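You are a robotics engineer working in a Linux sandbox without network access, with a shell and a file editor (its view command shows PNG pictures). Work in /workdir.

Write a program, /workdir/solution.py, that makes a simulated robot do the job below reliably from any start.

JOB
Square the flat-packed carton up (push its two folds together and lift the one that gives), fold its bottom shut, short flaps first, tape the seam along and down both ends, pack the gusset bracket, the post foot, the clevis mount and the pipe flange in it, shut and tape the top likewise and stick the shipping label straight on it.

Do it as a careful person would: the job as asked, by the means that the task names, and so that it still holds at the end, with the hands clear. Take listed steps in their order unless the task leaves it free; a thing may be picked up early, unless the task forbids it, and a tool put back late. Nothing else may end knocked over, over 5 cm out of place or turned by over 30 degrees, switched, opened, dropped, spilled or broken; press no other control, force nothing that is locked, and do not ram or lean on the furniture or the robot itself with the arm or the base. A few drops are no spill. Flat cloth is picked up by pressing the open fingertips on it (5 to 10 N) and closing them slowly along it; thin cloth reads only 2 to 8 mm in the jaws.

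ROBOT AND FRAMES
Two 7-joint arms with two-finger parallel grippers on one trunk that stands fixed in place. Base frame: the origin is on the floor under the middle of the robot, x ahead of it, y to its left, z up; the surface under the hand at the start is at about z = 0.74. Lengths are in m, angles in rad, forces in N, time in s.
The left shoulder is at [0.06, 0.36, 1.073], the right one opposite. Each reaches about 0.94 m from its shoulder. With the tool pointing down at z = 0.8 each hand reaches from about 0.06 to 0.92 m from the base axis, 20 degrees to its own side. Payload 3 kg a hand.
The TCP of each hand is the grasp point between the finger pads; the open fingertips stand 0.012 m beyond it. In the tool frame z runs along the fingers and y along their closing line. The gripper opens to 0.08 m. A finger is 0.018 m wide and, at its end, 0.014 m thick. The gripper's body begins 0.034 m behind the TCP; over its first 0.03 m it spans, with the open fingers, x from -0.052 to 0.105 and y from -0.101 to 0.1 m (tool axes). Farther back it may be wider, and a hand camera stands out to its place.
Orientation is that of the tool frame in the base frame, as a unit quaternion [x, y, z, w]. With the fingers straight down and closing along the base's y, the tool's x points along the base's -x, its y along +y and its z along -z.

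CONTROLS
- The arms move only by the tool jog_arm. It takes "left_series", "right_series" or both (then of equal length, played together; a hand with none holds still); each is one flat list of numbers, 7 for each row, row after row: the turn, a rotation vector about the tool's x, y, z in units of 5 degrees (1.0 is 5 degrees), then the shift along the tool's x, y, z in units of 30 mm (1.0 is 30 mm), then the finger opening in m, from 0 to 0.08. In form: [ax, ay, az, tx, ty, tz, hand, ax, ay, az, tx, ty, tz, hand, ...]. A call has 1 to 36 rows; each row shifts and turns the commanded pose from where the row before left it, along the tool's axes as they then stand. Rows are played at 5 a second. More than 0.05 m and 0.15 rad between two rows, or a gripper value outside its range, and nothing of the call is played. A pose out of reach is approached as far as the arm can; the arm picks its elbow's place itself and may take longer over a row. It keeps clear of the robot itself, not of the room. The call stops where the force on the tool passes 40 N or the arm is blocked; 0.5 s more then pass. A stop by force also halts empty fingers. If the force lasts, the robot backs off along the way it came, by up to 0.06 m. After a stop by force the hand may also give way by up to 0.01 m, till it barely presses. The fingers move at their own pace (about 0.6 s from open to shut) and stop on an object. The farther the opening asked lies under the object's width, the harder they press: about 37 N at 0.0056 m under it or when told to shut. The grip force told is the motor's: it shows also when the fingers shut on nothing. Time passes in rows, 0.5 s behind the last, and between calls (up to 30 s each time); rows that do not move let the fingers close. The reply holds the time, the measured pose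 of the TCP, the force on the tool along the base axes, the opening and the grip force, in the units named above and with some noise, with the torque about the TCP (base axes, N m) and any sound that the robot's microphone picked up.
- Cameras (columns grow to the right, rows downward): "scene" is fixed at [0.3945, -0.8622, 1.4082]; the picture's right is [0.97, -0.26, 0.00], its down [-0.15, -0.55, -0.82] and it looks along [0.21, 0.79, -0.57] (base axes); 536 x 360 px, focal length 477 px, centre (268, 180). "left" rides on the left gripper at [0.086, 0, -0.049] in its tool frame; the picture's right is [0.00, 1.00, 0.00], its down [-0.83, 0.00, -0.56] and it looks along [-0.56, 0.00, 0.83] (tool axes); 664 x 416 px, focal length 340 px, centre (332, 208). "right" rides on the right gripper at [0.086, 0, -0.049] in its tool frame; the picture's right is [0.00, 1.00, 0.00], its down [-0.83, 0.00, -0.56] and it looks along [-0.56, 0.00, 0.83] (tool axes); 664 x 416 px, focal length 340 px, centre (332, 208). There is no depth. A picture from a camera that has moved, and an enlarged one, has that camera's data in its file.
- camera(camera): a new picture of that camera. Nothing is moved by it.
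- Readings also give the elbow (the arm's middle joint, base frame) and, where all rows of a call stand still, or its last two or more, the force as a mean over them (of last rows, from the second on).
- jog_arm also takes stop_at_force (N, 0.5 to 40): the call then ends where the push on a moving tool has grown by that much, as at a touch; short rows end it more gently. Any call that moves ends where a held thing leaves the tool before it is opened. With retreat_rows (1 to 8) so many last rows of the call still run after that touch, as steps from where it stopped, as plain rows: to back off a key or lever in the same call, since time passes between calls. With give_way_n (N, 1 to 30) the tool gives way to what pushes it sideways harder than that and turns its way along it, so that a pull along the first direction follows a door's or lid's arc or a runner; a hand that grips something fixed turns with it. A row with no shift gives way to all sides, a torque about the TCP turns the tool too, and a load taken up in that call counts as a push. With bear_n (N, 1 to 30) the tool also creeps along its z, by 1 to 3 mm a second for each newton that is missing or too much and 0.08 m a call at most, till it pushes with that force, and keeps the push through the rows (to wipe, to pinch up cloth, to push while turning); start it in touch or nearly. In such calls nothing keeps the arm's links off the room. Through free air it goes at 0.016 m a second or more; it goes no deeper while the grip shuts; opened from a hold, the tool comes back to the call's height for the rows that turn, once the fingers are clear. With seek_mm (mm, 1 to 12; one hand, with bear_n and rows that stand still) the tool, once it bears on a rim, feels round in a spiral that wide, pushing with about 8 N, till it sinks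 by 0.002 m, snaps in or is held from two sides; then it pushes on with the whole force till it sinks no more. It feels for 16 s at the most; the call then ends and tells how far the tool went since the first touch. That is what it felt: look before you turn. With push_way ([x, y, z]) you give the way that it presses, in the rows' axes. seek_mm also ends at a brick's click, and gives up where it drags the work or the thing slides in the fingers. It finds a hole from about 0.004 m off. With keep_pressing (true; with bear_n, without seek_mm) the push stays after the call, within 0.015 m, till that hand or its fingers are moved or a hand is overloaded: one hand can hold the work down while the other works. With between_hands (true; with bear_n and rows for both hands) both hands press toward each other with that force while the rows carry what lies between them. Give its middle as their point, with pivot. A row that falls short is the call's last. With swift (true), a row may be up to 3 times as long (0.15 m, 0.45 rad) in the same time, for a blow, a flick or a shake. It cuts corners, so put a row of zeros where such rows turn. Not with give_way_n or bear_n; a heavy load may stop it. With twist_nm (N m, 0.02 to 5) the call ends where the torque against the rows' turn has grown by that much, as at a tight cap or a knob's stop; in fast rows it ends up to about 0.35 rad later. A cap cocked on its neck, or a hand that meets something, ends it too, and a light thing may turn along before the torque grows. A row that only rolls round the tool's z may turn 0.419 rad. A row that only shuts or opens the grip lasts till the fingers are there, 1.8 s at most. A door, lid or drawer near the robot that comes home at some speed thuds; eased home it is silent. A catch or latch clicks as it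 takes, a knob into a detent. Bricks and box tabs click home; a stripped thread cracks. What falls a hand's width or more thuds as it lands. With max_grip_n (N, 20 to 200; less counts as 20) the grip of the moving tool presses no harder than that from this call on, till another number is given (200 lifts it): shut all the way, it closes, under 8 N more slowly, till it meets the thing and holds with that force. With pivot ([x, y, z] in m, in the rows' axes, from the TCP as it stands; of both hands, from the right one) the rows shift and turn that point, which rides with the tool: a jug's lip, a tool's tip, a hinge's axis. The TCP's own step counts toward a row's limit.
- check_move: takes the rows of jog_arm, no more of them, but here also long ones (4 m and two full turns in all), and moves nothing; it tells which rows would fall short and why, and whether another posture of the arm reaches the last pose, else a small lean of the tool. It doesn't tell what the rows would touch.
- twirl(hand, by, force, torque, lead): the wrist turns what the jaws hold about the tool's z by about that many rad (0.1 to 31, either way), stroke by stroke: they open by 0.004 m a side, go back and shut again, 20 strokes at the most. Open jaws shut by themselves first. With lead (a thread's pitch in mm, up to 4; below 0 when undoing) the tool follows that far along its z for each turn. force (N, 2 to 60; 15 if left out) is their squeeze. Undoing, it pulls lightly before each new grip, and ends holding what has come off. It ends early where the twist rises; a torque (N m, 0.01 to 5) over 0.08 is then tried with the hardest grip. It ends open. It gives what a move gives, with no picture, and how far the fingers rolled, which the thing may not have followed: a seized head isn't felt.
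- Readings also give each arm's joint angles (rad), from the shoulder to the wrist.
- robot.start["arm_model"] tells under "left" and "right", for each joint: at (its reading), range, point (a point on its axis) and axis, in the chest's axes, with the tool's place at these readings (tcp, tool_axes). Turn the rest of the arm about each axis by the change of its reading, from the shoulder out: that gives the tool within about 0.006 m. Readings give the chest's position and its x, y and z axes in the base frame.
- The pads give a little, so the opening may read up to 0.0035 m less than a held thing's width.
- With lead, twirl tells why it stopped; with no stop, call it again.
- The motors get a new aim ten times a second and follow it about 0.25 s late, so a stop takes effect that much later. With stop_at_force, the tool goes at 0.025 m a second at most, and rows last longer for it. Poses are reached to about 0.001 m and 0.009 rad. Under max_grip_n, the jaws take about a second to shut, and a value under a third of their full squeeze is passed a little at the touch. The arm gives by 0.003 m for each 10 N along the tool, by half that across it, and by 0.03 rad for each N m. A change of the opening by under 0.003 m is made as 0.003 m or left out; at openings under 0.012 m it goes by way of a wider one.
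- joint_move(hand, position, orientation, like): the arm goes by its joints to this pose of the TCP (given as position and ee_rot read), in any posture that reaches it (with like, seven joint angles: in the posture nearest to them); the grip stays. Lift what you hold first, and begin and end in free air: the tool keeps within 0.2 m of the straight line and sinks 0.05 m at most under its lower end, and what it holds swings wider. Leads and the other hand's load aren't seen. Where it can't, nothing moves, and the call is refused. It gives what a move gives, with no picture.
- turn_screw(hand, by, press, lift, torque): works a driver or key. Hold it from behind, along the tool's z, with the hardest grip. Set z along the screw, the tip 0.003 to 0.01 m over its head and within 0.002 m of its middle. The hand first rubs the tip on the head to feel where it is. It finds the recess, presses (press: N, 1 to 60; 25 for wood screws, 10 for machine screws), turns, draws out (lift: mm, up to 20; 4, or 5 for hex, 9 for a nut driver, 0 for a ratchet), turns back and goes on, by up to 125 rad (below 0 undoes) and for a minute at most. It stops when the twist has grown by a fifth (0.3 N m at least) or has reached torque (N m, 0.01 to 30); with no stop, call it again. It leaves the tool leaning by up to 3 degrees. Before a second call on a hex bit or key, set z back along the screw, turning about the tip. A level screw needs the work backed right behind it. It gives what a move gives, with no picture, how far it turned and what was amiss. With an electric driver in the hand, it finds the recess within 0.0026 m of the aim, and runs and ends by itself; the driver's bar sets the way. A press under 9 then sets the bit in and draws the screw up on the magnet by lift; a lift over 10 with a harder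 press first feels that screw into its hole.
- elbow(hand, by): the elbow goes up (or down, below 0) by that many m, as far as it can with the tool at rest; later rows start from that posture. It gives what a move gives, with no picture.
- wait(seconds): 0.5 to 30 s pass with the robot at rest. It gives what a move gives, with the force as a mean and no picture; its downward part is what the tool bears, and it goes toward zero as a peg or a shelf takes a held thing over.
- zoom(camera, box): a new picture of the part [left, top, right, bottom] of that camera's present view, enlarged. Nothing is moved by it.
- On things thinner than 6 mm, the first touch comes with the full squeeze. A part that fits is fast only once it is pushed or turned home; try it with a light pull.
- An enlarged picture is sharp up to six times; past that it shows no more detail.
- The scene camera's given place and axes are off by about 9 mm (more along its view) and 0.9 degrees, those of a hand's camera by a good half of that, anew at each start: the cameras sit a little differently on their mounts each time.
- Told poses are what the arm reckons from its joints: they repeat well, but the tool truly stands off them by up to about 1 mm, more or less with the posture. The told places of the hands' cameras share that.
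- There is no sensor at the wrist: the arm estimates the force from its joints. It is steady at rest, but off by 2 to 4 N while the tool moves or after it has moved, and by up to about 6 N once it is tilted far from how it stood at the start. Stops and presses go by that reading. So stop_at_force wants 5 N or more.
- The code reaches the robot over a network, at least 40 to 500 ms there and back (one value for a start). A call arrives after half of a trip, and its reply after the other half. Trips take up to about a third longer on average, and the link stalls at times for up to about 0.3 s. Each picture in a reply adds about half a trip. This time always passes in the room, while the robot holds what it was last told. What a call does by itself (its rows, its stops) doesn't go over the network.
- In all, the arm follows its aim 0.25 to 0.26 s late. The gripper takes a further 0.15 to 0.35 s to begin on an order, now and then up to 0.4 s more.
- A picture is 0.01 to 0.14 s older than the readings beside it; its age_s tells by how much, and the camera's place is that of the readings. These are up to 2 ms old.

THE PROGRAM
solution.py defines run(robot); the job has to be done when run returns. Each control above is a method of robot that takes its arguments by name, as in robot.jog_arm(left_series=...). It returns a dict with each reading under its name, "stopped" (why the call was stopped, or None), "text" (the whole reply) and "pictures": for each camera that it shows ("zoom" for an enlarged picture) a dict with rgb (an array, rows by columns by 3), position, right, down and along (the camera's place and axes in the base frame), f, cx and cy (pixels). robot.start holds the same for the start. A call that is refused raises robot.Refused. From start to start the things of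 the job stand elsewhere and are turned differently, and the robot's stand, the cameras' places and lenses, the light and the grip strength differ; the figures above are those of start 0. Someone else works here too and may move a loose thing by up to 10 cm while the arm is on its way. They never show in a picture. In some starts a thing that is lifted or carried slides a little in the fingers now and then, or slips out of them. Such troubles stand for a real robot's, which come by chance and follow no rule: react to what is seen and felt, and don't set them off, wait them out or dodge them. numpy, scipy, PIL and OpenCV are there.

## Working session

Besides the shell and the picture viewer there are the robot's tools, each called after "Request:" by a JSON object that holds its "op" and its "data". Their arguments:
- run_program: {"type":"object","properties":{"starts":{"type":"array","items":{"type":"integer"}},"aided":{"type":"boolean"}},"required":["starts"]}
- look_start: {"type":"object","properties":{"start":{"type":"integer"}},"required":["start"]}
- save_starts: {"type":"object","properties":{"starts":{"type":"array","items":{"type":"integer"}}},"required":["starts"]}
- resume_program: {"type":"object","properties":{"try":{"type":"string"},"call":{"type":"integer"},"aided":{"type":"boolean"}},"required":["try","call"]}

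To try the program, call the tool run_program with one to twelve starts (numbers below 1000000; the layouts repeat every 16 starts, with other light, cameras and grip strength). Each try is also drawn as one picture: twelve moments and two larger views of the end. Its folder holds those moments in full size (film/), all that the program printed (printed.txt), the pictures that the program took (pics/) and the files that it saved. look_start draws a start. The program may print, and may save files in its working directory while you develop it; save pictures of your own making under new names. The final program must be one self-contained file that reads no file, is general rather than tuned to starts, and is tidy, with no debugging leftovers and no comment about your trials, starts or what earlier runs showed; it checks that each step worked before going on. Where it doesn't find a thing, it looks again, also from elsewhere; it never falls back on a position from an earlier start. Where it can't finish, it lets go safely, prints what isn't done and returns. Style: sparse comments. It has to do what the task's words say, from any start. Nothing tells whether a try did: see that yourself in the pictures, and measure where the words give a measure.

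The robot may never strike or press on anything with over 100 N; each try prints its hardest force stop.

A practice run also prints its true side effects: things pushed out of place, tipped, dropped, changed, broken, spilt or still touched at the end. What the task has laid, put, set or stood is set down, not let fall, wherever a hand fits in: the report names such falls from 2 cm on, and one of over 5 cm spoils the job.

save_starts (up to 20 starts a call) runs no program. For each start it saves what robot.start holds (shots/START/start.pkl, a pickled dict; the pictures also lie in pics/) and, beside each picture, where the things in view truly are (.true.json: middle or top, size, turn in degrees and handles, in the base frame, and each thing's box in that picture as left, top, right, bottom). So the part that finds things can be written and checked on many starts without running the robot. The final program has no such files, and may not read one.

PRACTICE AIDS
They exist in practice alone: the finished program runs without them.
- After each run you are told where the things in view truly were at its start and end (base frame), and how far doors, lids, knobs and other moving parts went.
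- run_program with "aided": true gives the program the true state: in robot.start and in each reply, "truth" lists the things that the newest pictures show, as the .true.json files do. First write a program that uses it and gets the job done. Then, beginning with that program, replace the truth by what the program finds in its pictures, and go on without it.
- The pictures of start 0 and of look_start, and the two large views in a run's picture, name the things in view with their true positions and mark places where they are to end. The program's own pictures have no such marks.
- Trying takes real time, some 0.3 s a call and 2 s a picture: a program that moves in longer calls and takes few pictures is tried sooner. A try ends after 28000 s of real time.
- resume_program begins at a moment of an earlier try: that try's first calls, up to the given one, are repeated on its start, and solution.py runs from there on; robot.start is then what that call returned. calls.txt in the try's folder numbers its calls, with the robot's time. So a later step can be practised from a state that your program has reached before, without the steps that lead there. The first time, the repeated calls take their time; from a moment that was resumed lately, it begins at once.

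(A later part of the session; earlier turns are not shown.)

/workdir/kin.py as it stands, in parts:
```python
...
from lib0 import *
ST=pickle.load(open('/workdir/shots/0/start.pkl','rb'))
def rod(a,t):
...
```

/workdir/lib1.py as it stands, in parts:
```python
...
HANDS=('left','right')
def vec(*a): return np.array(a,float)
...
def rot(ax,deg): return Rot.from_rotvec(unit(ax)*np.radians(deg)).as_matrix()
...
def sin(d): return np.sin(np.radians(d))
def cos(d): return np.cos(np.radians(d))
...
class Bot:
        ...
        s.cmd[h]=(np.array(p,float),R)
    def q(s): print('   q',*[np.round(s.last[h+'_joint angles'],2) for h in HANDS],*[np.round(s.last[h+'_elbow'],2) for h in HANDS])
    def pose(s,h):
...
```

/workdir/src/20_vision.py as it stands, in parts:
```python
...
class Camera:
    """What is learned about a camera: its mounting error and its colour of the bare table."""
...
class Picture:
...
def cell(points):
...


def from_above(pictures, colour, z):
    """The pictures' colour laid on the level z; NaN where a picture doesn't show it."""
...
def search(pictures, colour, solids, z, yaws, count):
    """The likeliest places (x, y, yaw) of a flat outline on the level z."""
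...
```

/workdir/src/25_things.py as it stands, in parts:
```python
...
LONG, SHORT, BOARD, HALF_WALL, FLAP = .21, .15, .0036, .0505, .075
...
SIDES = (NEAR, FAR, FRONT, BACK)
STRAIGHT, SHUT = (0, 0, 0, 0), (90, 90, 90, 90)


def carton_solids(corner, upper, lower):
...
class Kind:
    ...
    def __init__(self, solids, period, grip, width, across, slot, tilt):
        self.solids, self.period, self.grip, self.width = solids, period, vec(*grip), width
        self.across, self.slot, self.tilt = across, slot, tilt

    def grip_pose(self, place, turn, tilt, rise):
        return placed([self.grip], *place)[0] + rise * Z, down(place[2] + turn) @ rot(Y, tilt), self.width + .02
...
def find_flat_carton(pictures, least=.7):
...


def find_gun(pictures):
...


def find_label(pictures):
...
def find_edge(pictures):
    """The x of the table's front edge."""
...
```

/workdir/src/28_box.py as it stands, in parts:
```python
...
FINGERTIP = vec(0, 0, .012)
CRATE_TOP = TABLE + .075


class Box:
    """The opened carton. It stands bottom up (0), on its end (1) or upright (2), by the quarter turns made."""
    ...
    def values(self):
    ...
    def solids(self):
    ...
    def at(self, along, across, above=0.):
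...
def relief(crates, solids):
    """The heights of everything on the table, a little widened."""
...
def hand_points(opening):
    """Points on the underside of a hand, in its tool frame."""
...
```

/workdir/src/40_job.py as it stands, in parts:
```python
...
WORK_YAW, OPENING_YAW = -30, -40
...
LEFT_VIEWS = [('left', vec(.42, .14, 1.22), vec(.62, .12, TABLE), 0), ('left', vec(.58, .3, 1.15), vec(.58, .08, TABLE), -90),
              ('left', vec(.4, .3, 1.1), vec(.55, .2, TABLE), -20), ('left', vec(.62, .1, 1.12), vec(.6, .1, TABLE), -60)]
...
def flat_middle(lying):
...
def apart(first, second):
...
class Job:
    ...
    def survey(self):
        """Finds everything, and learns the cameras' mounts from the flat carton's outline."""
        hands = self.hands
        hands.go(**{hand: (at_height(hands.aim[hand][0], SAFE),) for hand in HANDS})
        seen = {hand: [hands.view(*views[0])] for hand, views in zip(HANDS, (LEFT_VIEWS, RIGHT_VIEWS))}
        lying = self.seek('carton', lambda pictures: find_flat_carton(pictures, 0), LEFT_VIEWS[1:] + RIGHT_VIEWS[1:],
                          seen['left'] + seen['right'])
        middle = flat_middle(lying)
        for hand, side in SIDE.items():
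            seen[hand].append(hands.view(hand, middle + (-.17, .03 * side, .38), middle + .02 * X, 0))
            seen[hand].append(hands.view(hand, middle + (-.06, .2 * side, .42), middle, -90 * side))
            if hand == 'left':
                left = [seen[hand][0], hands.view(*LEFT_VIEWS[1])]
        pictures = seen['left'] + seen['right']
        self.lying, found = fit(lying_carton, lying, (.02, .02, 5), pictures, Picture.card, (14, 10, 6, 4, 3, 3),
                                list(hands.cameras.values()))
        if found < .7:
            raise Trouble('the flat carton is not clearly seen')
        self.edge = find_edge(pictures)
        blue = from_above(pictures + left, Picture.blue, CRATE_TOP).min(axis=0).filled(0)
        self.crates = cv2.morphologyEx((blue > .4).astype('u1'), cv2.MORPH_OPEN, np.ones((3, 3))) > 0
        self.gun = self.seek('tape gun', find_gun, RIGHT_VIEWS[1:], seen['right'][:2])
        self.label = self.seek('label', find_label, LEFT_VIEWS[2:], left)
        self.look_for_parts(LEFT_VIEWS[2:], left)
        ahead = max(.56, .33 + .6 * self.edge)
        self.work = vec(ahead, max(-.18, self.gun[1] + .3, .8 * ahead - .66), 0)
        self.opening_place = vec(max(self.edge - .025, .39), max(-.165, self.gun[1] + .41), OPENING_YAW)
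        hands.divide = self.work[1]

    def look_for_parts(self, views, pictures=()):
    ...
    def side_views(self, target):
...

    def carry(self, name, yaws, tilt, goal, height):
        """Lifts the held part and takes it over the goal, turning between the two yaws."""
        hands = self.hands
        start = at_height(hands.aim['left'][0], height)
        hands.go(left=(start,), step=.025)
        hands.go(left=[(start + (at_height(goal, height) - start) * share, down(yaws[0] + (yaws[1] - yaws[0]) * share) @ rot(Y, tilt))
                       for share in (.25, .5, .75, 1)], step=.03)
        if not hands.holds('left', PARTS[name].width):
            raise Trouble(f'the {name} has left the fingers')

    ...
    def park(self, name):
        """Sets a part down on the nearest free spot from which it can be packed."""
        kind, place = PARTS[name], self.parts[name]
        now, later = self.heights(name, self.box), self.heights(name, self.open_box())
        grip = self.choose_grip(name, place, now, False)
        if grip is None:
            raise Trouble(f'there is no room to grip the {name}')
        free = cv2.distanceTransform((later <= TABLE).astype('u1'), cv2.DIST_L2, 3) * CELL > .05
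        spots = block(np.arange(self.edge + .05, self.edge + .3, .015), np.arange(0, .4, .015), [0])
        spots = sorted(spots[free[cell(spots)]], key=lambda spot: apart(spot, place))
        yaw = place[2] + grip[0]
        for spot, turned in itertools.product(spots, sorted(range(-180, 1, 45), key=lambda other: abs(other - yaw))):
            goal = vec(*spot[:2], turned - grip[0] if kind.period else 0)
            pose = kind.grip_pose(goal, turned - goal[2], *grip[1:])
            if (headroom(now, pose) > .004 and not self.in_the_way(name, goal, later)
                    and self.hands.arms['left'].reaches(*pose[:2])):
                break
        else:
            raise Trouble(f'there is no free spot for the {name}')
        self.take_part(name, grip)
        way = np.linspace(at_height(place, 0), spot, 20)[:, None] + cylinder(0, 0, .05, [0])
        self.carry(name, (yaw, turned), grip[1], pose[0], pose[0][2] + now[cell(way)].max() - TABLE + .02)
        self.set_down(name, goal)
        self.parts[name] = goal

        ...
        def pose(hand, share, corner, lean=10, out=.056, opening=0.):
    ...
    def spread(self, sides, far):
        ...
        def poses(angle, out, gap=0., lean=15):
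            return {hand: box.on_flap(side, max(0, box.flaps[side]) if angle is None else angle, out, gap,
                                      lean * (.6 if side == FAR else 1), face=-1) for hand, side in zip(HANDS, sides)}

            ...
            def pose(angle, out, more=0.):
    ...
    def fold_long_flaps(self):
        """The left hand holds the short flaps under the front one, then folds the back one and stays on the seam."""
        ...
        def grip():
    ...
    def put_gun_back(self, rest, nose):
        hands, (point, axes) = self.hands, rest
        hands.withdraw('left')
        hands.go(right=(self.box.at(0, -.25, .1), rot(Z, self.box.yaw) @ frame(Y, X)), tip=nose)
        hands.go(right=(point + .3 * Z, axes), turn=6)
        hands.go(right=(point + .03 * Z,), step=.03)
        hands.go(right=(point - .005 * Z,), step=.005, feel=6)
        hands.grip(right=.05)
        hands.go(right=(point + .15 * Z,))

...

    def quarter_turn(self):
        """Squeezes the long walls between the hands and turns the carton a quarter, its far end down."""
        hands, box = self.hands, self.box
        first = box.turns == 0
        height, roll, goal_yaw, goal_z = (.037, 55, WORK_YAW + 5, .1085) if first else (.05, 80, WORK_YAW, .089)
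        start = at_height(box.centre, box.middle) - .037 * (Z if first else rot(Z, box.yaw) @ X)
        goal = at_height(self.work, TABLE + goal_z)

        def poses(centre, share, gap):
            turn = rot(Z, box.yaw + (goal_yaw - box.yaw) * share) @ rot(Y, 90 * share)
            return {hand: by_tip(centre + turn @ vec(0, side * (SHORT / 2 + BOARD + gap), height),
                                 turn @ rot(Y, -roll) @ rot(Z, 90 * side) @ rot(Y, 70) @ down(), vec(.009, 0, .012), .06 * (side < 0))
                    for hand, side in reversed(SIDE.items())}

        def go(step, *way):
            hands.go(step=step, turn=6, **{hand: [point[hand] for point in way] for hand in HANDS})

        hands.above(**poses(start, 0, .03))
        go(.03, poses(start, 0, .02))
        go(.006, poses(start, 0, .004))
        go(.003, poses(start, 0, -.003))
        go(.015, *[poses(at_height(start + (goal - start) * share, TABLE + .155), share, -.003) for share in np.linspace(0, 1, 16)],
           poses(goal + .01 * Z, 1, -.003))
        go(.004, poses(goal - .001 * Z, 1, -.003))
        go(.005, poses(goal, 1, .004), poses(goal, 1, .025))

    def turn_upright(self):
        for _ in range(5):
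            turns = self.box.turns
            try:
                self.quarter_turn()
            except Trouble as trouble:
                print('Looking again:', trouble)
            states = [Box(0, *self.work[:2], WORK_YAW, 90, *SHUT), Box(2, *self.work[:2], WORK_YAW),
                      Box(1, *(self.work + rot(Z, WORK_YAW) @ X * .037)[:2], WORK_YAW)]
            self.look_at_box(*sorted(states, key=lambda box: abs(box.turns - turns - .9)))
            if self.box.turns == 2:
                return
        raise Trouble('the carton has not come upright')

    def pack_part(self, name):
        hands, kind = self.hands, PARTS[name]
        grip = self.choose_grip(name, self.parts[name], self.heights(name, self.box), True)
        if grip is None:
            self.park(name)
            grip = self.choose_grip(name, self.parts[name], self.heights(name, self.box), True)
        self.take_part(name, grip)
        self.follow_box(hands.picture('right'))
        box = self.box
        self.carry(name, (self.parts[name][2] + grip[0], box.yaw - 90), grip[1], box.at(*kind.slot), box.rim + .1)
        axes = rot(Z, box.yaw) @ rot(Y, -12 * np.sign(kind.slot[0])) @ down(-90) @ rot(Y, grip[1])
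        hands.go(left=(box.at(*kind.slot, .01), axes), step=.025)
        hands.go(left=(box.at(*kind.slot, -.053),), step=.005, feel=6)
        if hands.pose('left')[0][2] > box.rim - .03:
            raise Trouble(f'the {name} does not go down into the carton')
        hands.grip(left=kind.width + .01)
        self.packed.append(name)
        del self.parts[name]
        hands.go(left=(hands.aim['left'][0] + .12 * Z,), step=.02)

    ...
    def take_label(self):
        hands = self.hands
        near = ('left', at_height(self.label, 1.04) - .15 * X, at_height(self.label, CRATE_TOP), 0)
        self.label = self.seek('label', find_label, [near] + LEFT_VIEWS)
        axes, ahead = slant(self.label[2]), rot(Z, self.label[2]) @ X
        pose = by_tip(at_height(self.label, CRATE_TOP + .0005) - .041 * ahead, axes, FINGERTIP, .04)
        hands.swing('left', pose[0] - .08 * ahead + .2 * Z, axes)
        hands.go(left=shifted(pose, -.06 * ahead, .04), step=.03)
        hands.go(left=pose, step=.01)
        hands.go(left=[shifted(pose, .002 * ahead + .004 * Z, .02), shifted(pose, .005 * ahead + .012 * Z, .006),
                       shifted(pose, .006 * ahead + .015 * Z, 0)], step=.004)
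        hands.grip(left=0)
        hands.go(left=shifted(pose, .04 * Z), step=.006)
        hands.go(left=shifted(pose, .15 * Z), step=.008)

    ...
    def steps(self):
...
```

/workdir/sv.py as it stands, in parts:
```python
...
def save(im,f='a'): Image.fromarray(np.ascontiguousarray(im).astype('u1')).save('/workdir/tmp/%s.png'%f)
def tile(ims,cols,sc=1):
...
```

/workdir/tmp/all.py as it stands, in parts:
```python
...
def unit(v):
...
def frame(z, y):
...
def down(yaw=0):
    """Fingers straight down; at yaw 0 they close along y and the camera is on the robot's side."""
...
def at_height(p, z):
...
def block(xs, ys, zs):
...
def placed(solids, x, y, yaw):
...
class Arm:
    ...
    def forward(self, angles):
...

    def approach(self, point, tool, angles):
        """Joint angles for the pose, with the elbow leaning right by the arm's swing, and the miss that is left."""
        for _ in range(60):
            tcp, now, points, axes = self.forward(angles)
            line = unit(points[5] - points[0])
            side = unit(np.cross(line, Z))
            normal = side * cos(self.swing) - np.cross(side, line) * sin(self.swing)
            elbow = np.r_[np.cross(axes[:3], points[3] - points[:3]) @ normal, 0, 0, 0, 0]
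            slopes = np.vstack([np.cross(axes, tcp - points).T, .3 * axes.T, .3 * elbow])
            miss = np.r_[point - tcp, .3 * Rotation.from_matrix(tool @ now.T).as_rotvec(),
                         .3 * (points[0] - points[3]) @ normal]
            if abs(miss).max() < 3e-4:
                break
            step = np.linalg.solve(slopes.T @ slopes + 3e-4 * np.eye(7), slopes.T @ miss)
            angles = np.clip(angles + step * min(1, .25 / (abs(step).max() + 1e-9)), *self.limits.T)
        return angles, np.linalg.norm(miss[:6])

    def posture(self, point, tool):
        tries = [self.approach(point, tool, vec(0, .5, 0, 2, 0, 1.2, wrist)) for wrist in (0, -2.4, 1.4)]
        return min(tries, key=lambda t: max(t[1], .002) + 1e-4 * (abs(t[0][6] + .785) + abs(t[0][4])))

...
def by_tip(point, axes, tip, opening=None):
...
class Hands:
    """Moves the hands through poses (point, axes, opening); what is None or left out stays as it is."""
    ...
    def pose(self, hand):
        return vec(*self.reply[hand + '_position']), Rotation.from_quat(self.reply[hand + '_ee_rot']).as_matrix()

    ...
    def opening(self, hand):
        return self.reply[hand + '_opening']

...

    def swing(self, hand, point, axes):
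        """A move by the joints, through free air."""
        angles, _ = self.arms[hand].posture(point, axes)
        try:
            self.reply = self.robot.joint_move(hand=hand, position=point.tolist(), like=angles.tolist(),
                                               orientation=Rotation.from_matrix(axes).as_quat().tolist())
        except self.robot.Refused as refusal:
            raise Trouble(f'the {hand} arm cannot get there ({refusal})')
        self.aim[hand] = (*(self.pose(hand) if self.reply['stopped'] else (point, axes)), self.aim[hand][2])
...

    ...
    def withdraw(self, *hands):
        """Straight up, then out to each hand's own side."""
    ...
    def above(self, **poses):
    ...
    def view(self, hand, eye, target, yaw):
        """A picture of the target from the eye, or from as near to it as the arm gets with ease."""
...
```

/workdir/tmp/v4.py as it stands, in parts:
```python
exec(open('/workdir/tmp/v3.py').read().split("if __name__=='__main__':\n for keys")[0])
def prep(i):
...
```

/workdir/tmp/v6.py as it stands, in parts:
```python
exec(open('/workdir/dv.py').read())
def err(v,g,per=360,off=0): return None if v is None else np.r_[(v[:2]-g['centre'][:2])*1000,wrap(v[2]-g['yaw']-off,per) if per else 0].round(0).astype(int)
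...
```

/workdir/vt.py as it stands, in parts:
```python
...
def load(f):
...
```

```bash
cd /workdir; wc -l src/*; cat > mock.py <<'E'
"""offline reach/clearance check: mock.py [layouts]"""
import sys,glob,pickle,os
os.environ['OMP_NUM_THREADS']='1'
sys.path.insert(0,'/workdir'); from sv import survey
for f in sorted(glob.glob('/workdir/src/*.py')): exec(open(f).read())
cv2.setNumThreads(1); np.set_printoptions(suppress=True,linewidth=200)
FOOT=[.82,.86,1.01,.92,.88,.83,.97,.99,.97,.84,.89,.82,.82,.80,.77,.82]
START=pickle.load(open('/workdir/shots/0/start.pkl','rb'))
def scene(i):
    f='/workdir/tmp/scene%d.pkl'%i
    if not os.path.exists(f):
        S,t=survey(i); cams={'l':Camera(),'r':Camera()}; P={k:Picture(v,cams[k[-1]]) for k,v in S.items() if k[-1]!='s'}
        A=[P[k] for k in P if k[:-2] in('over','c0','c1')]; c=find_flat_carton([P['over:l'],P['over:r']],0)
        c,q=fit(lying_carton,c,[.02,.02,5],A,Picture.card,(14,10,6,4,3,3),list(cams.values())); L=[P[k] for k in ('over:l','side:l') if k in P]
        blue=from_above(A+L,Picture.blue,CRATE_TOP).min(axis=0).filled(0)
        pickle.dump(dict(lying=c,edge=find_edge(A),crates=cv2.morphologyEx((blue>.4).astype('u1'),cv2.MORPH_OPEN,np.ones((3,3)))>0,gun=find_gun([P['over:r'],P['c0:r']]),label=find_label(L),parts={n:vec(*t[n]['centre'][:2],t[n]['yaw']*(PARTS[n].period>0)) for n in PARTS}),open(f,'wb'))
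    return pickle.load(open(f,'rb'))
def segs(arm,q):
    x,R,P,A=arm.forward(q); fl=x-R[:,2]*.103
    return dict(upper=(P[1],P[3],.075),fore=(P[3],P[5],.075),wr=(P[5],P[6],.06),l7=(P[6],fl,.055),hand=(x-R[:,2]*.07-R[:,1]*.07,x-R[:,2]*.07+R[:,1]*.07,.032),cam=(x-R[:,2]*.06,x-R[:,2]*.06+R[:,0]*.09,.02))
TT=np.linspace(0,1,12)[:,None]
class Fake:
    Refused=ValueError
    def __init__(s,i):
        s.start=START; s.i=i; s.q={h:vec(*START[h+'_joint angles']) for h in HANDS}; s.g=dict(left=.08,right=.08); s.log={}; s.t=0; s.gun=None
    def bind(s,job): s.job=job; s.cmd={h:job.hands.pose(h) for h in HANDS}
    def note(s,what,v,lim):
        f=sys._getframe()
        while f and not (f.f_code.co_name in vars(Job) and f.f_code.co_name not in('attempt','seek','handle')): f=f.f_back
        j=s.job; k=(f.f_code.co_name if f else 'end')+('%d'%j.box.turns if j.box else ''),what
        if v<lim: s.log[k]=min(v,s.log.get(k,(9,))[0]),f.f_lineno if f and v<s.log.get(k,(9,))[0] else s.log.get(k,(0,0))[1]
    def check(s,hs):
        j=s.job; S={h:segs(j.hands.arms[h],s.q[h]) for h in HANDS}; pts={h:{k:(a+(b-a)*TT,r) for k,(a,b,r) in S[h].items()} for h in HANDS}
        s.note('arms',min(np.linalg.norm(a[:,None]-b[None],axis=2).min()-r-u for k,(a,r) in pts['left'].items() for m,(b,u) in pts['right'].items() if not(k in('hand','cam') and m in('hand','cam'))),.04)
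        s.note('hands',min(np.linalg.norm(a[:,None]-b[None],axis=2).min()-r-u for k,(a,r) in pts['left'].items() for m,(b,u) in pts['right'].items() if k in('hand','cam') and m in('hand','cam')),.005)
        for h in hs:
            p,R=s.cmd[h]; arm=j.hands.arms[h]; P=hand_points(s.g[h])@R.T+p
            P=np.vstack([P,(block((-.033,.033),(-.1,0,.1),[-.1])@R.T+p),(block([.105],(-.022,.022),[-.08])@R.T+p)]+[a+d*r for k,(a,r) in pts[h].items() if k in('fore','wr','l7') for d in(-Z,X,unit(X-Z))])
            if h=='right' and s.gun is not None: P=np.vstack([P,s.gun@R.T+p])
            for name,H in s.H.items():
                if name=='gun' and s.near_gun and h=='right': continue
                d=P[:,2]-H[cell(P)]; d=d[H[cell(P)]>TABLE+.005]
                if len(d): s.note(h[0]+'-'+name,d.min(),.004)
            m=(abs(P[:,1]+.25)<.25)&(P[:,2]<1.02)
            if m.any(): s.note(h[0]+'-poster',((FOOT[s.i]+(P[m,2]-.74)*.75-P[m,0])*.8).min(),.015)
            s.note(h[0]+'-j%d'%(abs(s.q[h][:,None]-arm.limits).min(1).argmin()+1),abs(s.q[h][:,None]-arm.limits).min()/10,.008); s.note(h[0]+'-straight',(s.q[h][3]-.35)/10,.02)
            if h=='left': s.note('elbow',.42-S[h]['upper'][1][1],0)
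    def reply(s):
        r=dict(stopped=None,text='')
        for h in HANDS: r.update({h+'_position':s.cmd[h][0],h+'_ee_rot':Rotation.from_matrix(s.cmd[h][1]).as_quat(),h+'_force':[0,0,0],h+'_opening':s.g[h]})
        return r
    def solve(s,h):
        s.q[h],e=s.job.hands.arms[h].approach(*s.cmd[h],s.q[h]); s.note(h[0]+'-miss',-e,-.001)
    def jog_arm(s,**k):
        rows={h:np.reshape(k[h+'_series'],(-1,7)) for h in HANDS if h+'_series' in k}; n=len(next(iter(rows.values()))); s.t+=n*.2+.8
        for i in range(n):
            for h,r in rows.items():
                r=r[i]; assert np.linalg.norm(r[3:6])*.03<.05 and np.linalg.norm(r[:3])*5<8.59 and 0<=r[6]<=.08,r
                p,R=s.cmd[h]; s.cmd[h]=p+R@r[3:6]*.03,R@Rotation.from_rotvec(np.radians(r[:3]*5)).as_matrix(); s.g[h]=r[6]; s.solve(h)
            if i%2==0 or i==n-1: s.check(rows)
        return s.reply()
    def joint_move(s,hand,position,orientation,like):
        s.cmd[hand]=vec(*position),Rotation.from_quat(orientation).as_matrix(); s.q[hand]=vec(*like); s.solve(hand); s.check([hand]); s.t+=4; return s.reply()
Hands.holds=lambda *a:True; Hands.picture=lambda *a:None
def refit(solids,place,*a): return place,1.
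class Mock(Job):
    def maps(s,without=None):
        none=s.crates&False; s.hands.robot.H=dict(crate=relief(s.crates,[]),feeder=relief(none,placed(FEEDER,*s.label)),gun=relief(none,placed(GUN,*s.gun)),parts=relief(none,[x for n,p in s.parts.items() if n!=without for x in placed(PARTS[n].solids,*p)]))
    def survey(s):
        s.__dict__.update(scene(s.hands.robot.i)); s.maps(); s.hands.robot.near_gun=False; s.hands.withdraw(); s.plan_places(); s.moved=[]
    def seek(s,what,find,views,pictures=()):
        s.hands.withdraw(views[0][0]); s.hands.view(*views[0]); return s.gun if 'gun' in what else s.label
    def handle(s,action,name): s.maps(name); a=s.parts[name].copy(); action(name); s.maps(); s.moved+=[(name[:4],a.round(2),s.parts[name].round(2))] if name in s.parts and apart(a,s.parts[name])>0 else []
    def look_at_lying(s,e): s.side_views(flat_middle(e)); s.lying=e
    def look_at_box(s,*e): s.side_views(at_height(e[0].centre,e[0].middle)); s.box=e[0]
    def follow_box(s,p): pass
    def take_gun(s):
        r=s.hands.robot; r.near_gun=True; x=Job.take_gun(s); p,R=r.cmd['right']; r.gun=(np.vstack(placed(GUN,*s.gun))-p)@R; return x
    def put_gun_back(s,*a): Job.put_gun_back(s,*a); s.hands.robot.gun=None; s.hands.robot.near_gun=False
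    def attempt(s,action,*a,**k): return action(*a)
def one(i):
    r=Fake(i); j=Mock(r); r.bind(j)
    try:
        for n,f in j.steps(): f()
    except Trouble as t: r.log[('TROUBLE',str(t))]=0,0
    return '%d t%d work%s moved %s\n   '%(i,r.t,j.work[:2].round(2),' '.join('%s%s>%s'%m for m in j.moved))+', '.join('%s %s %d'%(*k,v[0]*1000) for k,v in r.log.items() if not re.search(SKIP,'%s %s'%k))
SKIP=os.environ.get('SKIP','take_label. l-feeder')
if __name__=='__main__':
    from multiprocessing import Pool
    for x in Pool(2).imap(one,[int(a) for a in sys.argv[1:]] or range(16)): print(x,flush=True)
E
python3 - <<'E'
s=open('/workdir/src/40_job.py').read()
s=s.replace('''        self.look_for_parts(LEFT_VIEWS[2:], left)
        ahead''','''        self.look_for_parts(LEFT_VIEWS[2:], left)
        self.plan_places()

    def plan_places(self):
        ahead''').replace("        hands.divide = self.work[1]","        self.hands.divide = self.work[1]")
open('/workdir/src/40_job.py','w').write(s)
E
time python3 mock.py 10 14
```

```text
   75 src/10_base.py
  227 src/20_vision.py
  125 src/25_things.py
   68 src/28_box.py
  189 src/30_robot.py
  698 src/40_job.py
 1382 total
10 t912 work[ 0.6  -0.18] moved guss[   0.52    0.03 -105.  ]>[  0.51   0.04 -90.  ] clev[   0.64    0.02 -134.  ]>[   0.6     0.09 -135.  ]
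   unfold r-gun 0, unfold l-miss -14, unfold l-j7 0, stand_up arms 33, side_views arms 35, fold_long_flaps0 arms 31, take_gun0 r-crate 2, run_tape0 r-j4 6, put_gun_back0 r-miss -17, put_gun_back0 r-j1 0, put_gun_back0 r-crate -3, quarter_turn0 l-straight 9, quarter_turn0 l-miss -3, quarter_turn0 l-j2 4, quarter_turn0 l-feeder 3, side_views0 l-miss -6, side_views0 l-straight 11, quarter_turn1 l-feeder -15, quarter_turn1 l-miss -14, quarter_turn1 l-straight 9, quarter_turn1 l-j2 3, side_views1 l-miss -258, side_views1 l-straight -24, side_views1 l-j2 0, spread2 l-feeder -14, carry2 l-miss -10, carry2 l-straight 0, pack_part2 l-straight -24, pack_part2 l-miss -317, pack_part2 l-j2 0, take_part2 l-miss -569, take_part2 l-j2 0, take_part2 l-straight -24, pack_part2 l-j4 5, fold_long_flaps2 arms 31, take_gun2 r-crate 2, run_tape2 r-j4 6, put_gun_back2 r-j4 7, put_gun_back2 r-j1 6, put_gun_back2 r-crate -3, lay_label2 arms 1, side_views2 l-j7 0, side_views2 l-miss -52
14 t915 work[ 0.56 -0.18] moved guss[  0.39   0.06 108.  ]>[0.4  0.06 0.  ] clev[   0.52    0.04 -106.  ]>[0.51 0.08 0.  ]
   unfold l-miss -103, unfold l-j7 0, stand_up r-j4 4, fold_long_flaps0 arms 31, take_gun0 r-crate 2, run_tape0 r-j4 0, run_tape0 r-miss -16, run_tape0 r-j5 4, put_gun_back0 r-j4 5, put_gun_back0 r-crate -3, take_part2 l-feeder 1, fold_short_flaps2 r-poster 13, fold_long_flaps2 arms 31, take_gun2 r-crate 2, run_tape2 r-j4 0, run_tape2 r-miss -15, put_gun_back2 r-j4 0, put_gun_back2 r-miss -22, put_gun_back2 r-crate -3, lay_label2 arms 1, side_views2 l-j7 0, side_views2 l-miss -21
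real	0m9.644s
user	0m16.257s
sys	0m0.542s
```

```bash
cd /workdir; cat > tmp/d1.py <<'E'
import sys; sys.argv=sys.argv[:1]+sys.argv[1:]
src=open('/workdir/mock.py').read().split("if __name__")[0]; exec(src)
pat=sys.argv[2]
oj,og=Fake.joint_move,Fake.jog_arm
def where():
    f=sys._getframe()
    while f and not (f.f_code.co_name in vars(Job) and f.f_code.co_name not in('attempt','seek','handle')): f=f.f_back
    return '%s:%d'%(f.f_code.co_name,f.f_lineno) if f else 'end'
def show(s,h,k):
    if re.search(pat,where()) and h[0] in sys.argv[3]: print(where(),k,h[0],s.cmd[h][0].round(3),s.cmd[h][1][:,2].round(2),s.q[h].round(2),'%d'%(1000*np.linalg.norm(s.job.hands.arms[h].forward(s.q[h])[0]-s.cmd[h][0])))
def jm(s,hand,**k): r=oj(s,hand,**k); show(s,hand,'J'); return r
def jg(s,**k):
    r=og(s,**k)
    for h in HANDS:
        if h+'_series' in k: show(s,h,'c')
    return r
Fake.joint_move,Fake.jog_arm=jm,jg
one(int(sys.argv[1]))
E
python3 tmp/d1.py 10 'unfold|quarter' l | head -40
```

```text
unfold:306 c l [0.488 0.04  1.124] [ 0.   -0.04 -1.  ] [ 0.67 -0.09 -0.04  2.04  0.03  1.17 -0.61] 0
unfold:306 J l [0.406 0.04  1.07 ] [ 0.15 -0.12 -0.98] [ 0.74 -0.32  0.01  2.47 -0.01  0.8   0.06] 0
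unfold:306 c l [ 0.406 -0.151  1.05 ] [ 0.15 -0.12 -0.98] [ 0.96  0.14  0.03  2.   -0.08  0.82  0.34] 0
unfold:307 c l [ 0.406 -0.151  0.785] [ 0.15 -0.12 -0.98] [ 0.97  0.62 -0.01  2.07 -0.18  0.27  0.44] 0
unfold:308 c l [ 0.406 -0.151  0.755] [ 0.15 -0.12 -0.98] [ 0.97  0.69 -0.    2.04 -0.21  0.23  0.47] 0
unfold:309 c l [ 0.417 -0.16   0.755] [ 0.15 -0.12 -0.98] [ 0.96  0.72  0.    1.99 -0.2   0.25  0.45] 0
unfold:310 c l [ 0.417 -0.16   0.757] [ 0.15 -0.12 -0.98] [ 0.96  0.71  0.    1.99 -0.2   0.26  0.45] 0
unfold:310 c l [ 0.417 -0.16   0.757] [ 0.15 -0.12 -0.98] [ 0.96  0.72  0.    1.99 -0.2   0.26  0.45] 0
unfold:311 c l [ 0.402 -0.147  0.767] [ 0.15 -0.12 -0.98] [ 0.96  0.66  0.    2.07 -0.22  0.23  0.47] 0
quarter_turn:588 c l [0.528 0.04  1.14 ] [ 0.06 -0.2  -0.98] [ 0.51 -0.07  0.05  2.02  0.17  1.05 -0.75] 0
quarter_turn:588 J l [0.662 0.04  1.07 ] [-0.23 -0.95 -0.2 ] [ 0.19  0.5   0.01  1.67  1.38  1.49 -0.02] 0
quarter_turn:588 c l [ 0.662 -0.075  1.05 ] [-0.23 -0.95 -0.2 ] [0.38 0.63 0.   1.53 1.48 1.34 0.02] 0
quarter_turn:589 c l [ 0.657 -0.084  0.863] [-0.23 -0.95 -0.2 ] [ 0.4   0.96  0.    1.42  1.55  1.31 -0.21] 0
quarter_turn:590 c l [ 0.649 -0.098  0.863] [-0.23 -0.95 -0.2 ] [ 0.42  0.95  0.    1.43  1.57  1.3  -0.21] 0
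quarter_turn:591 c l [ 0.646 -0.104  0.863] [-0.23 -0.95 -0.2 ] [ 0.43  0.95  0.    1.44  1.58  1.29 -0.22] 0
quarter_turn:592 c l [ 0.667 -0.113  0.879] [-0.57 -0.77 -0.28] [ 0.4   1.38 -0.    0.59  1.21  1.67  1.75] 0
quarter_turn:592 c l [ 0.667 -0.113  0.855] [-0.57 -0.77 -0.28] [0.36 1.51 0.14 0.44 1.08 1.66 1.79] 1
quarter_turn:594 c l [ 0.667 -0.113  0.844] [-0.57 -0.77 -0.28] [0.19 1.62 0.91 0.47 0.3  1.54 1.88] 1
quarter_turn:595 c l [ 0.679 -0.088  0.845] [-0.57 -0.77 -0.28] [0.11 1.68 1.19 0.47 0.   1.57 1.93] 2
quarter_turn:588 c l [0.56  0.04  1.137] [ 0.05 -0.17 -0.98] [ 0.51  0.03  0.03  1.9   0.14  1.09 -0.76] 0
quarter_turn:588 J l [0.663 0.04  1.07 ] [-0.18 -0.98 -0.06] [ 0.18  0.51  0.01  1.72  1.52  1.53 -0.5 ] 0
quarter_turn:588 c l [ 0.663 -0.076  1.05 ] [-0.18 -0.98 -0.06] [ 0.37  0.64  0.    1.57  1.64  1.38 -0.48] 0
quarter_turn:589 c l [ 0.658 -0.084  0.898] [-0.18 -0.98 -0.06] [ 0.39  0.91  0.    1.49  1.68  1.39 -0.67] 0
quarter_turn:590 c l [ 0.65  -0.098  0.898] [-0.18 -0.98 -0.06] [ 0.41  0.91  0.    1.49  1.7   1.37 -0.67] 0
quarter_turn:591 c l [ 0.646 -0.104  0.898] [-0.18 -0.98 -0.06] [ 0.42  0.9   0.    1.5   1.71  1.36 -0.67] 0
quarter_turn:592 c l [ 0.685 -0.127  0.835] [-0.52 -0.78 -0.34] [ 0.17  1.68  1.16  0.47 -0.    1.44  1.5 ] 8
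quarter_turn:594 c l [ 0.685 -0.127  0.824] [-0.52 -0.78 -0.34] [ 0.17  1.69  1.16  0.47 -0.    1.43  1.49] 9
quarter_turn:595 c l [ 0.699 -0.102  0.825] [-0.52 -0.78 -0.34] [ 0.13  1.68  1.15  0.47 -0.    1.46  1.48] 11
```

```bash
cd /workdir; python3 - <<'E'
s=open('/workdir/src/40_job.py').read()
a=s.index("    def quarter_turn(self):"); b=s.index("    def turn_upright(self):")
s=s[:a]+'''    def quarter_turn(self):
        """The right hand turns the carton a quarter, far end down, about a fingertip of the left one."""
        hands, box = self.hands, self.box
        start, goal, roll = at_height(box.centre, box.middle), at_height(self.work, TABLE + LONG / 2 + BOARD), 55
        if box.turns:
            start += rot(Z, box.yaw) @ vec(-.037, 0, .01)
            goal, roll = self.work + rot(Z, WORK_YAW) @ vec(.01, 0, TABLE + .089), 80

        def poses(point, share, gap):
            turn = rot(Z, box.yaw + (WORK_YAW - box.yaw) * share)
            across = turn @ Y * (SHORT / 2 + BOARD + gap)
            level = rot(Y, 70) @ down()
            return {'right': by_tip(point - across, turn @ rot(Y, 90 * share - roll) @ rot(Z, -90) @ level, vec(.009, 0, .012), .06),
                    'left': by_tip(point + across, turn @ rot(Z, 102) @ level, vec(.009, -.012, .012), 0)}

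        def go(step, *way):
            hands.go(step=step, turn=6, **{hand: [point[hand] for point in way] for hand in HANDS})

        hands.above(**poses(start, 0, .03))
        go(.03, poses(start, 0, .02))
        go(.006, poses(start, 0, .004))
        go(.003, poses(start, 0, -.003))
        go(.015, *[poses(at_height(start + (goal - start) * share, TABLE + .18), share, -.003) for share in np.linspace(0, 1, 16)],
           poses(goal + .01 * Z, 1, -.003))
        go(.004, poses(goal - .001 * Z, 1, -.003))
        go(.005, poses(goal, 1, .004), poses(goal, 1, .025))

'''+s[b:]
s=s.replace('''            states = [Box(0, *self.work[:2], WORK_YAW, 90, *SHUT), Box(2, *self.work[:2], WORK_YAW),
                      Box(1, *(self.work + rot(Z, WORK_YAW) @ X * .037)[:2], WORK_YAW)]
''','''            states = [Box(n, *self.work[:2], WORK_YAW, 90, *(STRAIGHT if n else SHUT)) for n in range(3)]
''')
s=s.replace('''        hands.go(right=(self.box.at(0, -.25, .1), rot(Z, self.box.yaw) @ frame(Y, X)), tip=nose)
''','''        hands.go(right=[(self.box.at(along, across, .1), rot(Z, self.box.yaw) @ frame(Y, X)) for along, across in ((-.08, 0), (.08, -.15))],
                 tip=nose)
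''')
s=s.replace('''        blue = from_above(pictures + left, Picture.blue, CRATE_TOP).min(axis=0).filled(0)
        self.crates = cv2.morphologyEx((blue > .4).astype('u1'), cv2.MORPH_OPEN, np.ones((3, 3))) > 0
''','''        self.crates = find_crates(pictures + left)
''')
open('/workdir/src/40_job.py','w').write(s)
s=open('/workdir/src/25_things.py').read()
s+='''

def find_crates(pictures):
    """The cells of the map that are blue both at the crates' foot and at their rim."""
    foot, rim = (from_above(pictures, Picture.blue, z).min(axis=0).filled(1) > .4 for z in (TABLE, CRATE_TOP))
    return cv2.dilate(cv2.erode((foot & rim).astype('u1'), np.ones((3, 3))), np.ones((7, 7))) > 0
'''
s=s.replace("STRAIGHT, SHUT = (0, 0, 0, 0), (90, 90, 90, 90)\n","STRAIGHT, SHUT = (0, 0, 0, 0), (90, 90, 90, 90)\nCRATE_TOP = TABLE + .075\n")
open('/workdir/src/25_things.py','w').write(s)
s=open('/workdir/src/28_box.py').read().replace("CRATE_TOP = TABLE + .075\n",""); open('/workdir/src/28_box.py','w').write(s)
s=open('/workdir/mock.py').read()
s=s.replace("        blue=from_above(A+L,Picture.blue,CRATE_TOP).min(axis=0).filled(0)\n","").replace("cv2.morphologyEx((blue>.4).astype('u1'),cv2.MORPH_OPEN,np.ones((3,3)))>0","find_crates(A+L)")
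s=s.replace("""        s.q[h],e=s.job.hands.arms[h].approach(*s.cmd[h],s.q[h]); s.note""","""        arm=s.job.hands.arms[h]; s.q[h],e=arm.approach(*s.cmd[h],s.q[h])
        if e>.001: s.q[h],e=min((s.q[h],e),arm.posture(*s.cmd[h]),key=lambda r:r[1]); s.note(h[0]+'-jump',e,.001)
        s.note""")
s=s.replace("' '.join('%s%s>%s'%m for m in j.moved)","' '.join('%s(%.2f %.2f)>(%.2f %.2f)'%(m[0],*m[1][:2],*m[2][:2]) for m in j.moved)")
open('/workdir/mock.py','w').write(s)
E
rm tmp/scene*.pkl; python3 mock.py 10 14 2 0 12; python3 - <<'E'
import pickle,numpy as np,sys
sys.path.insert(0,'/workdir')
from sv import *
save(tile([pickle.load(open('/workdir/tmp/scene%d.pkl'%i,'rb'))['crates'][::-1,::-1]*255 for i in (10,14,2,0)],4,.6))
E
```

```text
10 t909 work[ 0.6  -0.18] moved guss(0.52 0.03)>(0.51 0.04) clev(0.64 0.02)>(0.60 0.09)
   unfold r-gun 0, unfold l-jump 0, unfold l-crate 1, stand_up r-crate -8, stand_up arms 33, side_views arms 35, fold_long_flaps0 arms 31, quarter_turn1 l-feeder 1, spread2 l-feeder -14, carry2 l-miss -10, carry2 l-straight 11, pack_part2 l-j4 5, pack_part2 l-straight -19, pack_part2 l-jump 0, fold_long_flaps2 arms 31, lay_label2 arms 1, side_views2 l-j7 0, side_views2 l-miss -34
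14 t913 work[ 0.56 -0.18] moved guss(0.39 0.06)>(0.40 0.06) clev(0.52 0.04)>(0.51 0.08)
   unfold l-jump 0, stand_up r-j4 4, stand_up r-crate -8, fold_long_flaps0 arms 31, run_tape0 r-j4 0, run_tape0 r-j5 2, take_part2 l-feeder 1, fold_short_flaps2 r-poster 13, fold_long_flaps2 arms 31, run_tape2 r-j4 1, run_tape2 r-j5 7, lay_label2 arms 1, side_views2 l-j7 0, side_views2 l-miss -21
2 t937 work[ 0.66 -0.13] moved post(0.64 0.14)>(0.64 0.14) clev(0.77 0.07)>(0.70 0.22) guss(0.66 0.04)>(0.60 0.22)
   unfold r-miss -23, unfold r-straight 11, unfold r-jump 0, side_views r-miss -8, side_views r-straight 11, stand_up r-jump 0, stand_up arms 13, side_views arms 16, fold_long_flaps0 arms 31, run_tape0 r-miss -21, run_tape0 r-straight 11, run_tape0 r-jump 0, carry2 l-straight 11, carry2 l-miss -18, pack_part2 l-miss -6, pack_part2 l-straight 11, pack_part2 l-jump 0, fold_short_flaps2 r-miss -41, fold_short_flaps2 r-straight -3, fold_short_flaps2 r-jump 0, fold_long_flaps2 arms 31, run_tape2 r-miss -11, run_tape2 r-straight 11, run_tape2 r-jump 0, lay_label2 l-miss -19, lay_label2 l-j7 0, lay_label2 arms 1, side_views2 l-jump 0
0 t1 work[ 0.57 -0.18] moved 
   TROUBLE there is no free spot for the gusset bracket 0
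12 t886 work[ 0.56 -0.14] moved guss(0.54 0.11)>(0.54 0.14)
   unfold l-jump 0, unfold l-miss -20, unfold l-j6 0, stand_up r-j4 0, stand_up r-miss -5, fold_long_flaps0 arms 31, run_tape0 r-j5 0, run_tape0 r-miss -41, put_gun_back0 r-j5 7, take_part2 l-feeder 1, fold_short_flaps2 elbow -4, fold_long_flaps2 arms 31, run_tape2 r-j5 0, run_tape2 r-miss -18, take_label2 l-j5 0, take_label2 l-miss -36, take_label2 l-j6 0, lay_label2 arms 2, lay_label2 l-j6 5
```

View /workdir/tmp/a.png

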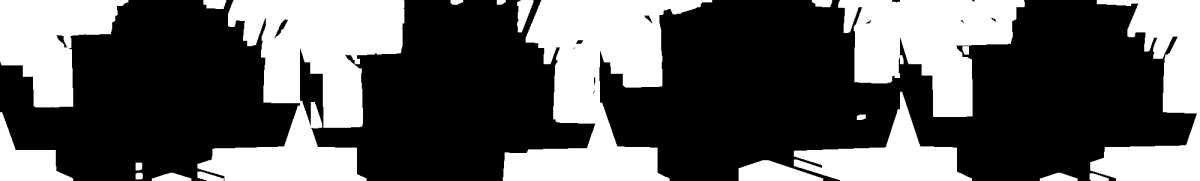

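```bash
cd /workdir; cat > ed.py <<'E'
"""ed(file, old, new, ...) : checked replacements in src"""
import glob
def ed(f,*pairs):
    f=glob.glob('/workdir/src/%s*'%f)[0] if f.isdigit() else '/workdir/'+f; s=open(f).read()
    for a,b in zip(pairs[::2],pairs[1::2]):
        if s.count(a)!=1: print('!! count',s.count(a),a[:70]); continue
        s=s.replace(a,b)
    open(f,'w').write(s)
def sub(f,start,end,new):
    f=glob.glob('/workdir/src/%s*'%f)[0]; s=open(f).read(); a=s.index(start); b=s.index(end,a+1) if end else len(s); open(f,'w').write(s[:a]+new+s[b:])
E
python3 - <<'E'
from ed import *
ed('40',"find_crates(pictures + left)","find_crates(pictures + left) & (MAP[..., 0] > self.edge)",
"ahead = max(.56, .33 + .6 * self.edge)","ahead = max(self.edge + .085, .48 + .27 * self.edge)",
".8 * ahead - .66","ahead - .785",
"* CELL > .05\n","* CELL > kind.radius + .004\n",
"np.arange(self.edge + .05, self.edge + .3, .015)","np.arange(self.edge + .045, self.edge + .3, .01)",
"lean * (.6 if side == FAR else 1), face=-1)","lean * (.6 if side == FAR else 1) if side != BACK else min(lean, 13), face=-1)",
"def carry(self, name, yaws, tilt, goal, height):","def carry(self, name, yaws, tilt, goal, height, lean=np.eye(3)):",
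'''        hands.go(left=[(start + (at_height(goal, height) - start) * share, down(yaws[0] + (yaws[1] - yaws[0]) * share) @ rot(Y, tilt))
                       for share in (.25, .5, .75, 1)], step=.03)
''','''        way = [(start + (at_height(goal, height) - start) * share, down(np.interp(share, (0, 1), yaws)) @ rot(Y, tilt))
               for share in (.25, .5, .75, 1)]
        hands.go(left=way[:2] + [(point, lean @ axes) for point, axes in way[2:]], step=.03)
''',
'''        self.carry(name, (self.parts[name][2] + grip[0], box.yaw - 90), grip[1], box.at(*kind.slot), box.rim + .1)
        axes = rot(Z, box.yaw) @ rot(Y, -12 * np.sign(kind.slot[0])) @ down(-90) @ rot(Y, grip[1])
        hands.go(left=(box.at(*kind.slot, .01), axes), step=.025)
''','''        self.carry(name, (self.parts[name][2] + grip[0], box.yaw - 90), grip[1], box.at(*kind.slot), box.rim + .095,
                   rot(rot(Z, box.yaw) @ Y, -12 * np.sign(kind.slot[0])))
        hands.go(left=(box.at(*kind.slot, .01),), step=.025)
''',
"hands.swing('left', pose[0] - .08 * ahead + .2 * Z, axes)","hands.swing('left', pose[0] - .08 * ahead + .2 * Z, axes, elbow=30)")
ed('25',"        self.across, self.slot, self.tilt = across, slot, tilt\n","        self.across, self.slot, self.tilt = across, slot, tilt\n        self.radius = np.linalg.norm(solids[0][:, :2], axis=1).max()\n")
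ed('30',"def approach(self, point, tool, angles):","def approach(self, point, tool, angles, swing):","by the arm's swing,","by swing,","side * cos(self.swing) - np.cross(side, line) * sin(self.swing)","side * cos(swing) - np.cross(side, line) * sin(swing)",
"def posture(self, point, tool):\n        tries = [self.approach(point, tool, vec(0, .5, 0, 2, 0, 1.2, wrist)) for","def posture(self, point, tool, swing=None):\n        swing = self.swing if swing is None else swing\n        tries = [self.approach(point, tool, vec(0, .5, 0, 2, 0, 1.2, wrist), swing) for",
"def swing(self, hand, point, axes):","def swing(self, hand, point, axes, elbow=None):","self.arms[hand].posture(point, axes)\n","self.arms[hand].posture(point, axes, elbow)\n")
ed('mock.py',"""s.q[h],e=arm.approach(*s.cmd[h],s.q[h])
        if e>.001: s.q[h],e=min((s.q[h],e),arm.posture(*s.cmd[h]),key=lambda r:r[1]); s.note(h[0]+'-jump',e,.001)
""","""q=s.q[h]; s.q[h],e=arm.approach(*s.cmd[h],q,s.sw[h])
        if e>.001:
            for sw in (s.sw[h],s.sw[h]+25):
                if e>.001: s.q[h],e=min((s.q[h],e),arm.posture(*s.cmd[h],sw),key=lambda r:r[1])
""","s.q[hand]=vec(*like); s.solve","s.q[hand]=vec(*like); s.sw[hand]=30 if sys._getframe(2).f_code.co_name=='take_label' else s.job.hands.arms[hand].swing; s.solve","s.t=0;","s.t=0; s.sw=dict(left=0,right=25);",
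"find_crates(A+L)","find_crates(A+L)&(MAP[...,0]>find_edge(A))","'take_label. l-feeder'","'take_label. l-feeder|fold_long_flaps. arms|lay_label2 arms|straight|-j[0-9]'")
E
rm tmp/scene*.pkl; python3 mock.py
```

```text
0 t1 work[ 0.59 -0.18] moved 
   TROUBLE there is no free spot for the gusset bracket 0
1 t870 work[ 0.59 -0.16] moved 
   unfold r-gun -12, stand_up r-miss -4, take_part2 l-crate 2, take_part2 l-feeder 3
2 t910 work[ 0.63 -0.15] moved clev(0.77 0.07)>(0.77 0.08) guss(0.66 0.04)>(0.66 0.22)
   unfold r-miss -23, side_views r-miss -9, stand_up arms 30, side_views arms 26, run_tape0 r-miss -11, fold_short_flaps2 r-miss -18, run_tape2 r-miss -3
3 t22 work[ 0.62 -0.17] moved post(0.53 0.08)>(0.55 0.09)
   TROUBLE there is no room to grip the clevis mount 0
4 t912 work[ 0.6  -0.18] moved guss(0.53 0.03)>(0.56 0.06) clev(0.63 -0.03)>(0.67 0.18)
   take_part l-feeder 1, unfold r-gun -12, stand_up arms 36, side_views arms 37, quarter_turn1 l-feeder 1
5 t1 work[ 0.59 -0.18] moved 
   TROUBLE there is no room to grip the clevis mount 0
6 t914 work[ 0.62 -0.17] moved clev(0.68 -0.03)>(0.62 0.08) guss(0.57 -0.10)>(0.57 0.22)
   take_part l-feeder 2, stand_up arms 9, side_views arms 11, quarter_turn1 l-feeder -3, take_part2 l-miss -11, side_views2 l-miss -2, fold_short_flaps2 r-miss -7
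7 t915 work[ 0.63 -0.15] moved guss(0.59 0.07)>(0.64 0.10) clev(0.72 0.07)>(0.60 0.27)
   unfold r-miss -28, unfold r-gun 0, side_views r-miss -12, stand_up arms -11, side_views arms -11, side_views2 l-miss -1, fold_short_flaps2 r-miss -21
8 t912 work[ 0.61 -0.17] moved guss(0.57 0.01)>(0.54 0.06) clev(0.67 -0.03)>(0.77 0.14)
   unfold r-gun -12, stand_up arms 36, side_views arms 38, take_part2 l-crate 3, take_part2 l-miss -7, fold_short_flaps2 r-miss -7
9 t908 work[ 0.6  -0.18] moved clev(0.64 0.04)>(0.62 0.06) guss(0.53 0.01)>(0.52 0.04)
   take_part l-feeder 2, stand_up arms 30, side_views arms 32, shut_and_tape0 r-crate -44, put_gun_back0 r-crate -80, take_part2 l-miss -12, side_views2 l-miss -1, shut_and_tape2 r-crate -44, put_gun_back2 r-crate -80
10 t912 work[ 0.6  -0.18] moved guss(0.52 0.03)>(0.51 0.04) clev(0.64 0.02)>(0.59 0.06)
   unfold r-gun 0, stand_up arms 34, side_views arms 36, quarter_turn1 l-feeder 1, take_part2 l-feeder 1
11 t907 work[ 0.6  -0.18] moved guss(0.64 0.06)>(0.65 0.09) pipe(0.54 0.02)>(0.52 0.04)
   take_part l-feeder 2, stand_up arms 30, side_views arms 32, take_gun0 r-crate 2, put_gun_back0 r-crate -3, quarter_turn1 l-feeder 1, take_part2 l-crate 1, take_gun2 r-crate 2, put_gun_back2 r-crate -3
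12 t887 work[ 0.57 -0.14] moved guss(0.54 0.11)>(0.54 0.14)
   stand_up r-miss -5, run_tape0 r-miss -24, take_part2 l-feeder 1, run_tape2 r-miss -4
13 t912 work[ 0.59 -0.18] moved guss(0.52 0.06)>(0.53 0.08) clev(0.64 0.05)>(0.64 0.06)
   take_part l-feeder 1
14 t911 work[ 0.58 -0.18] moved guss(0.39 0.06)>(0.40 0.06) clev(0.52 0.04)>(0.52 0.08)
   spread2 r-poster 9, carry2 l-miss -4, take_part2 l-feeder 1, fold_short_flaps2 r-poster 1, run_tape2 r-poster 4
15 t913 work[ 0.59 -0.18] moved clev(0.57 0.08)>(0.48 0.22) guss(0.49 0.03)>(0.53 0.08)
   take_part l-feeder 2, unfold r-gun 0, quarter_turn1 l-feeder 1
```

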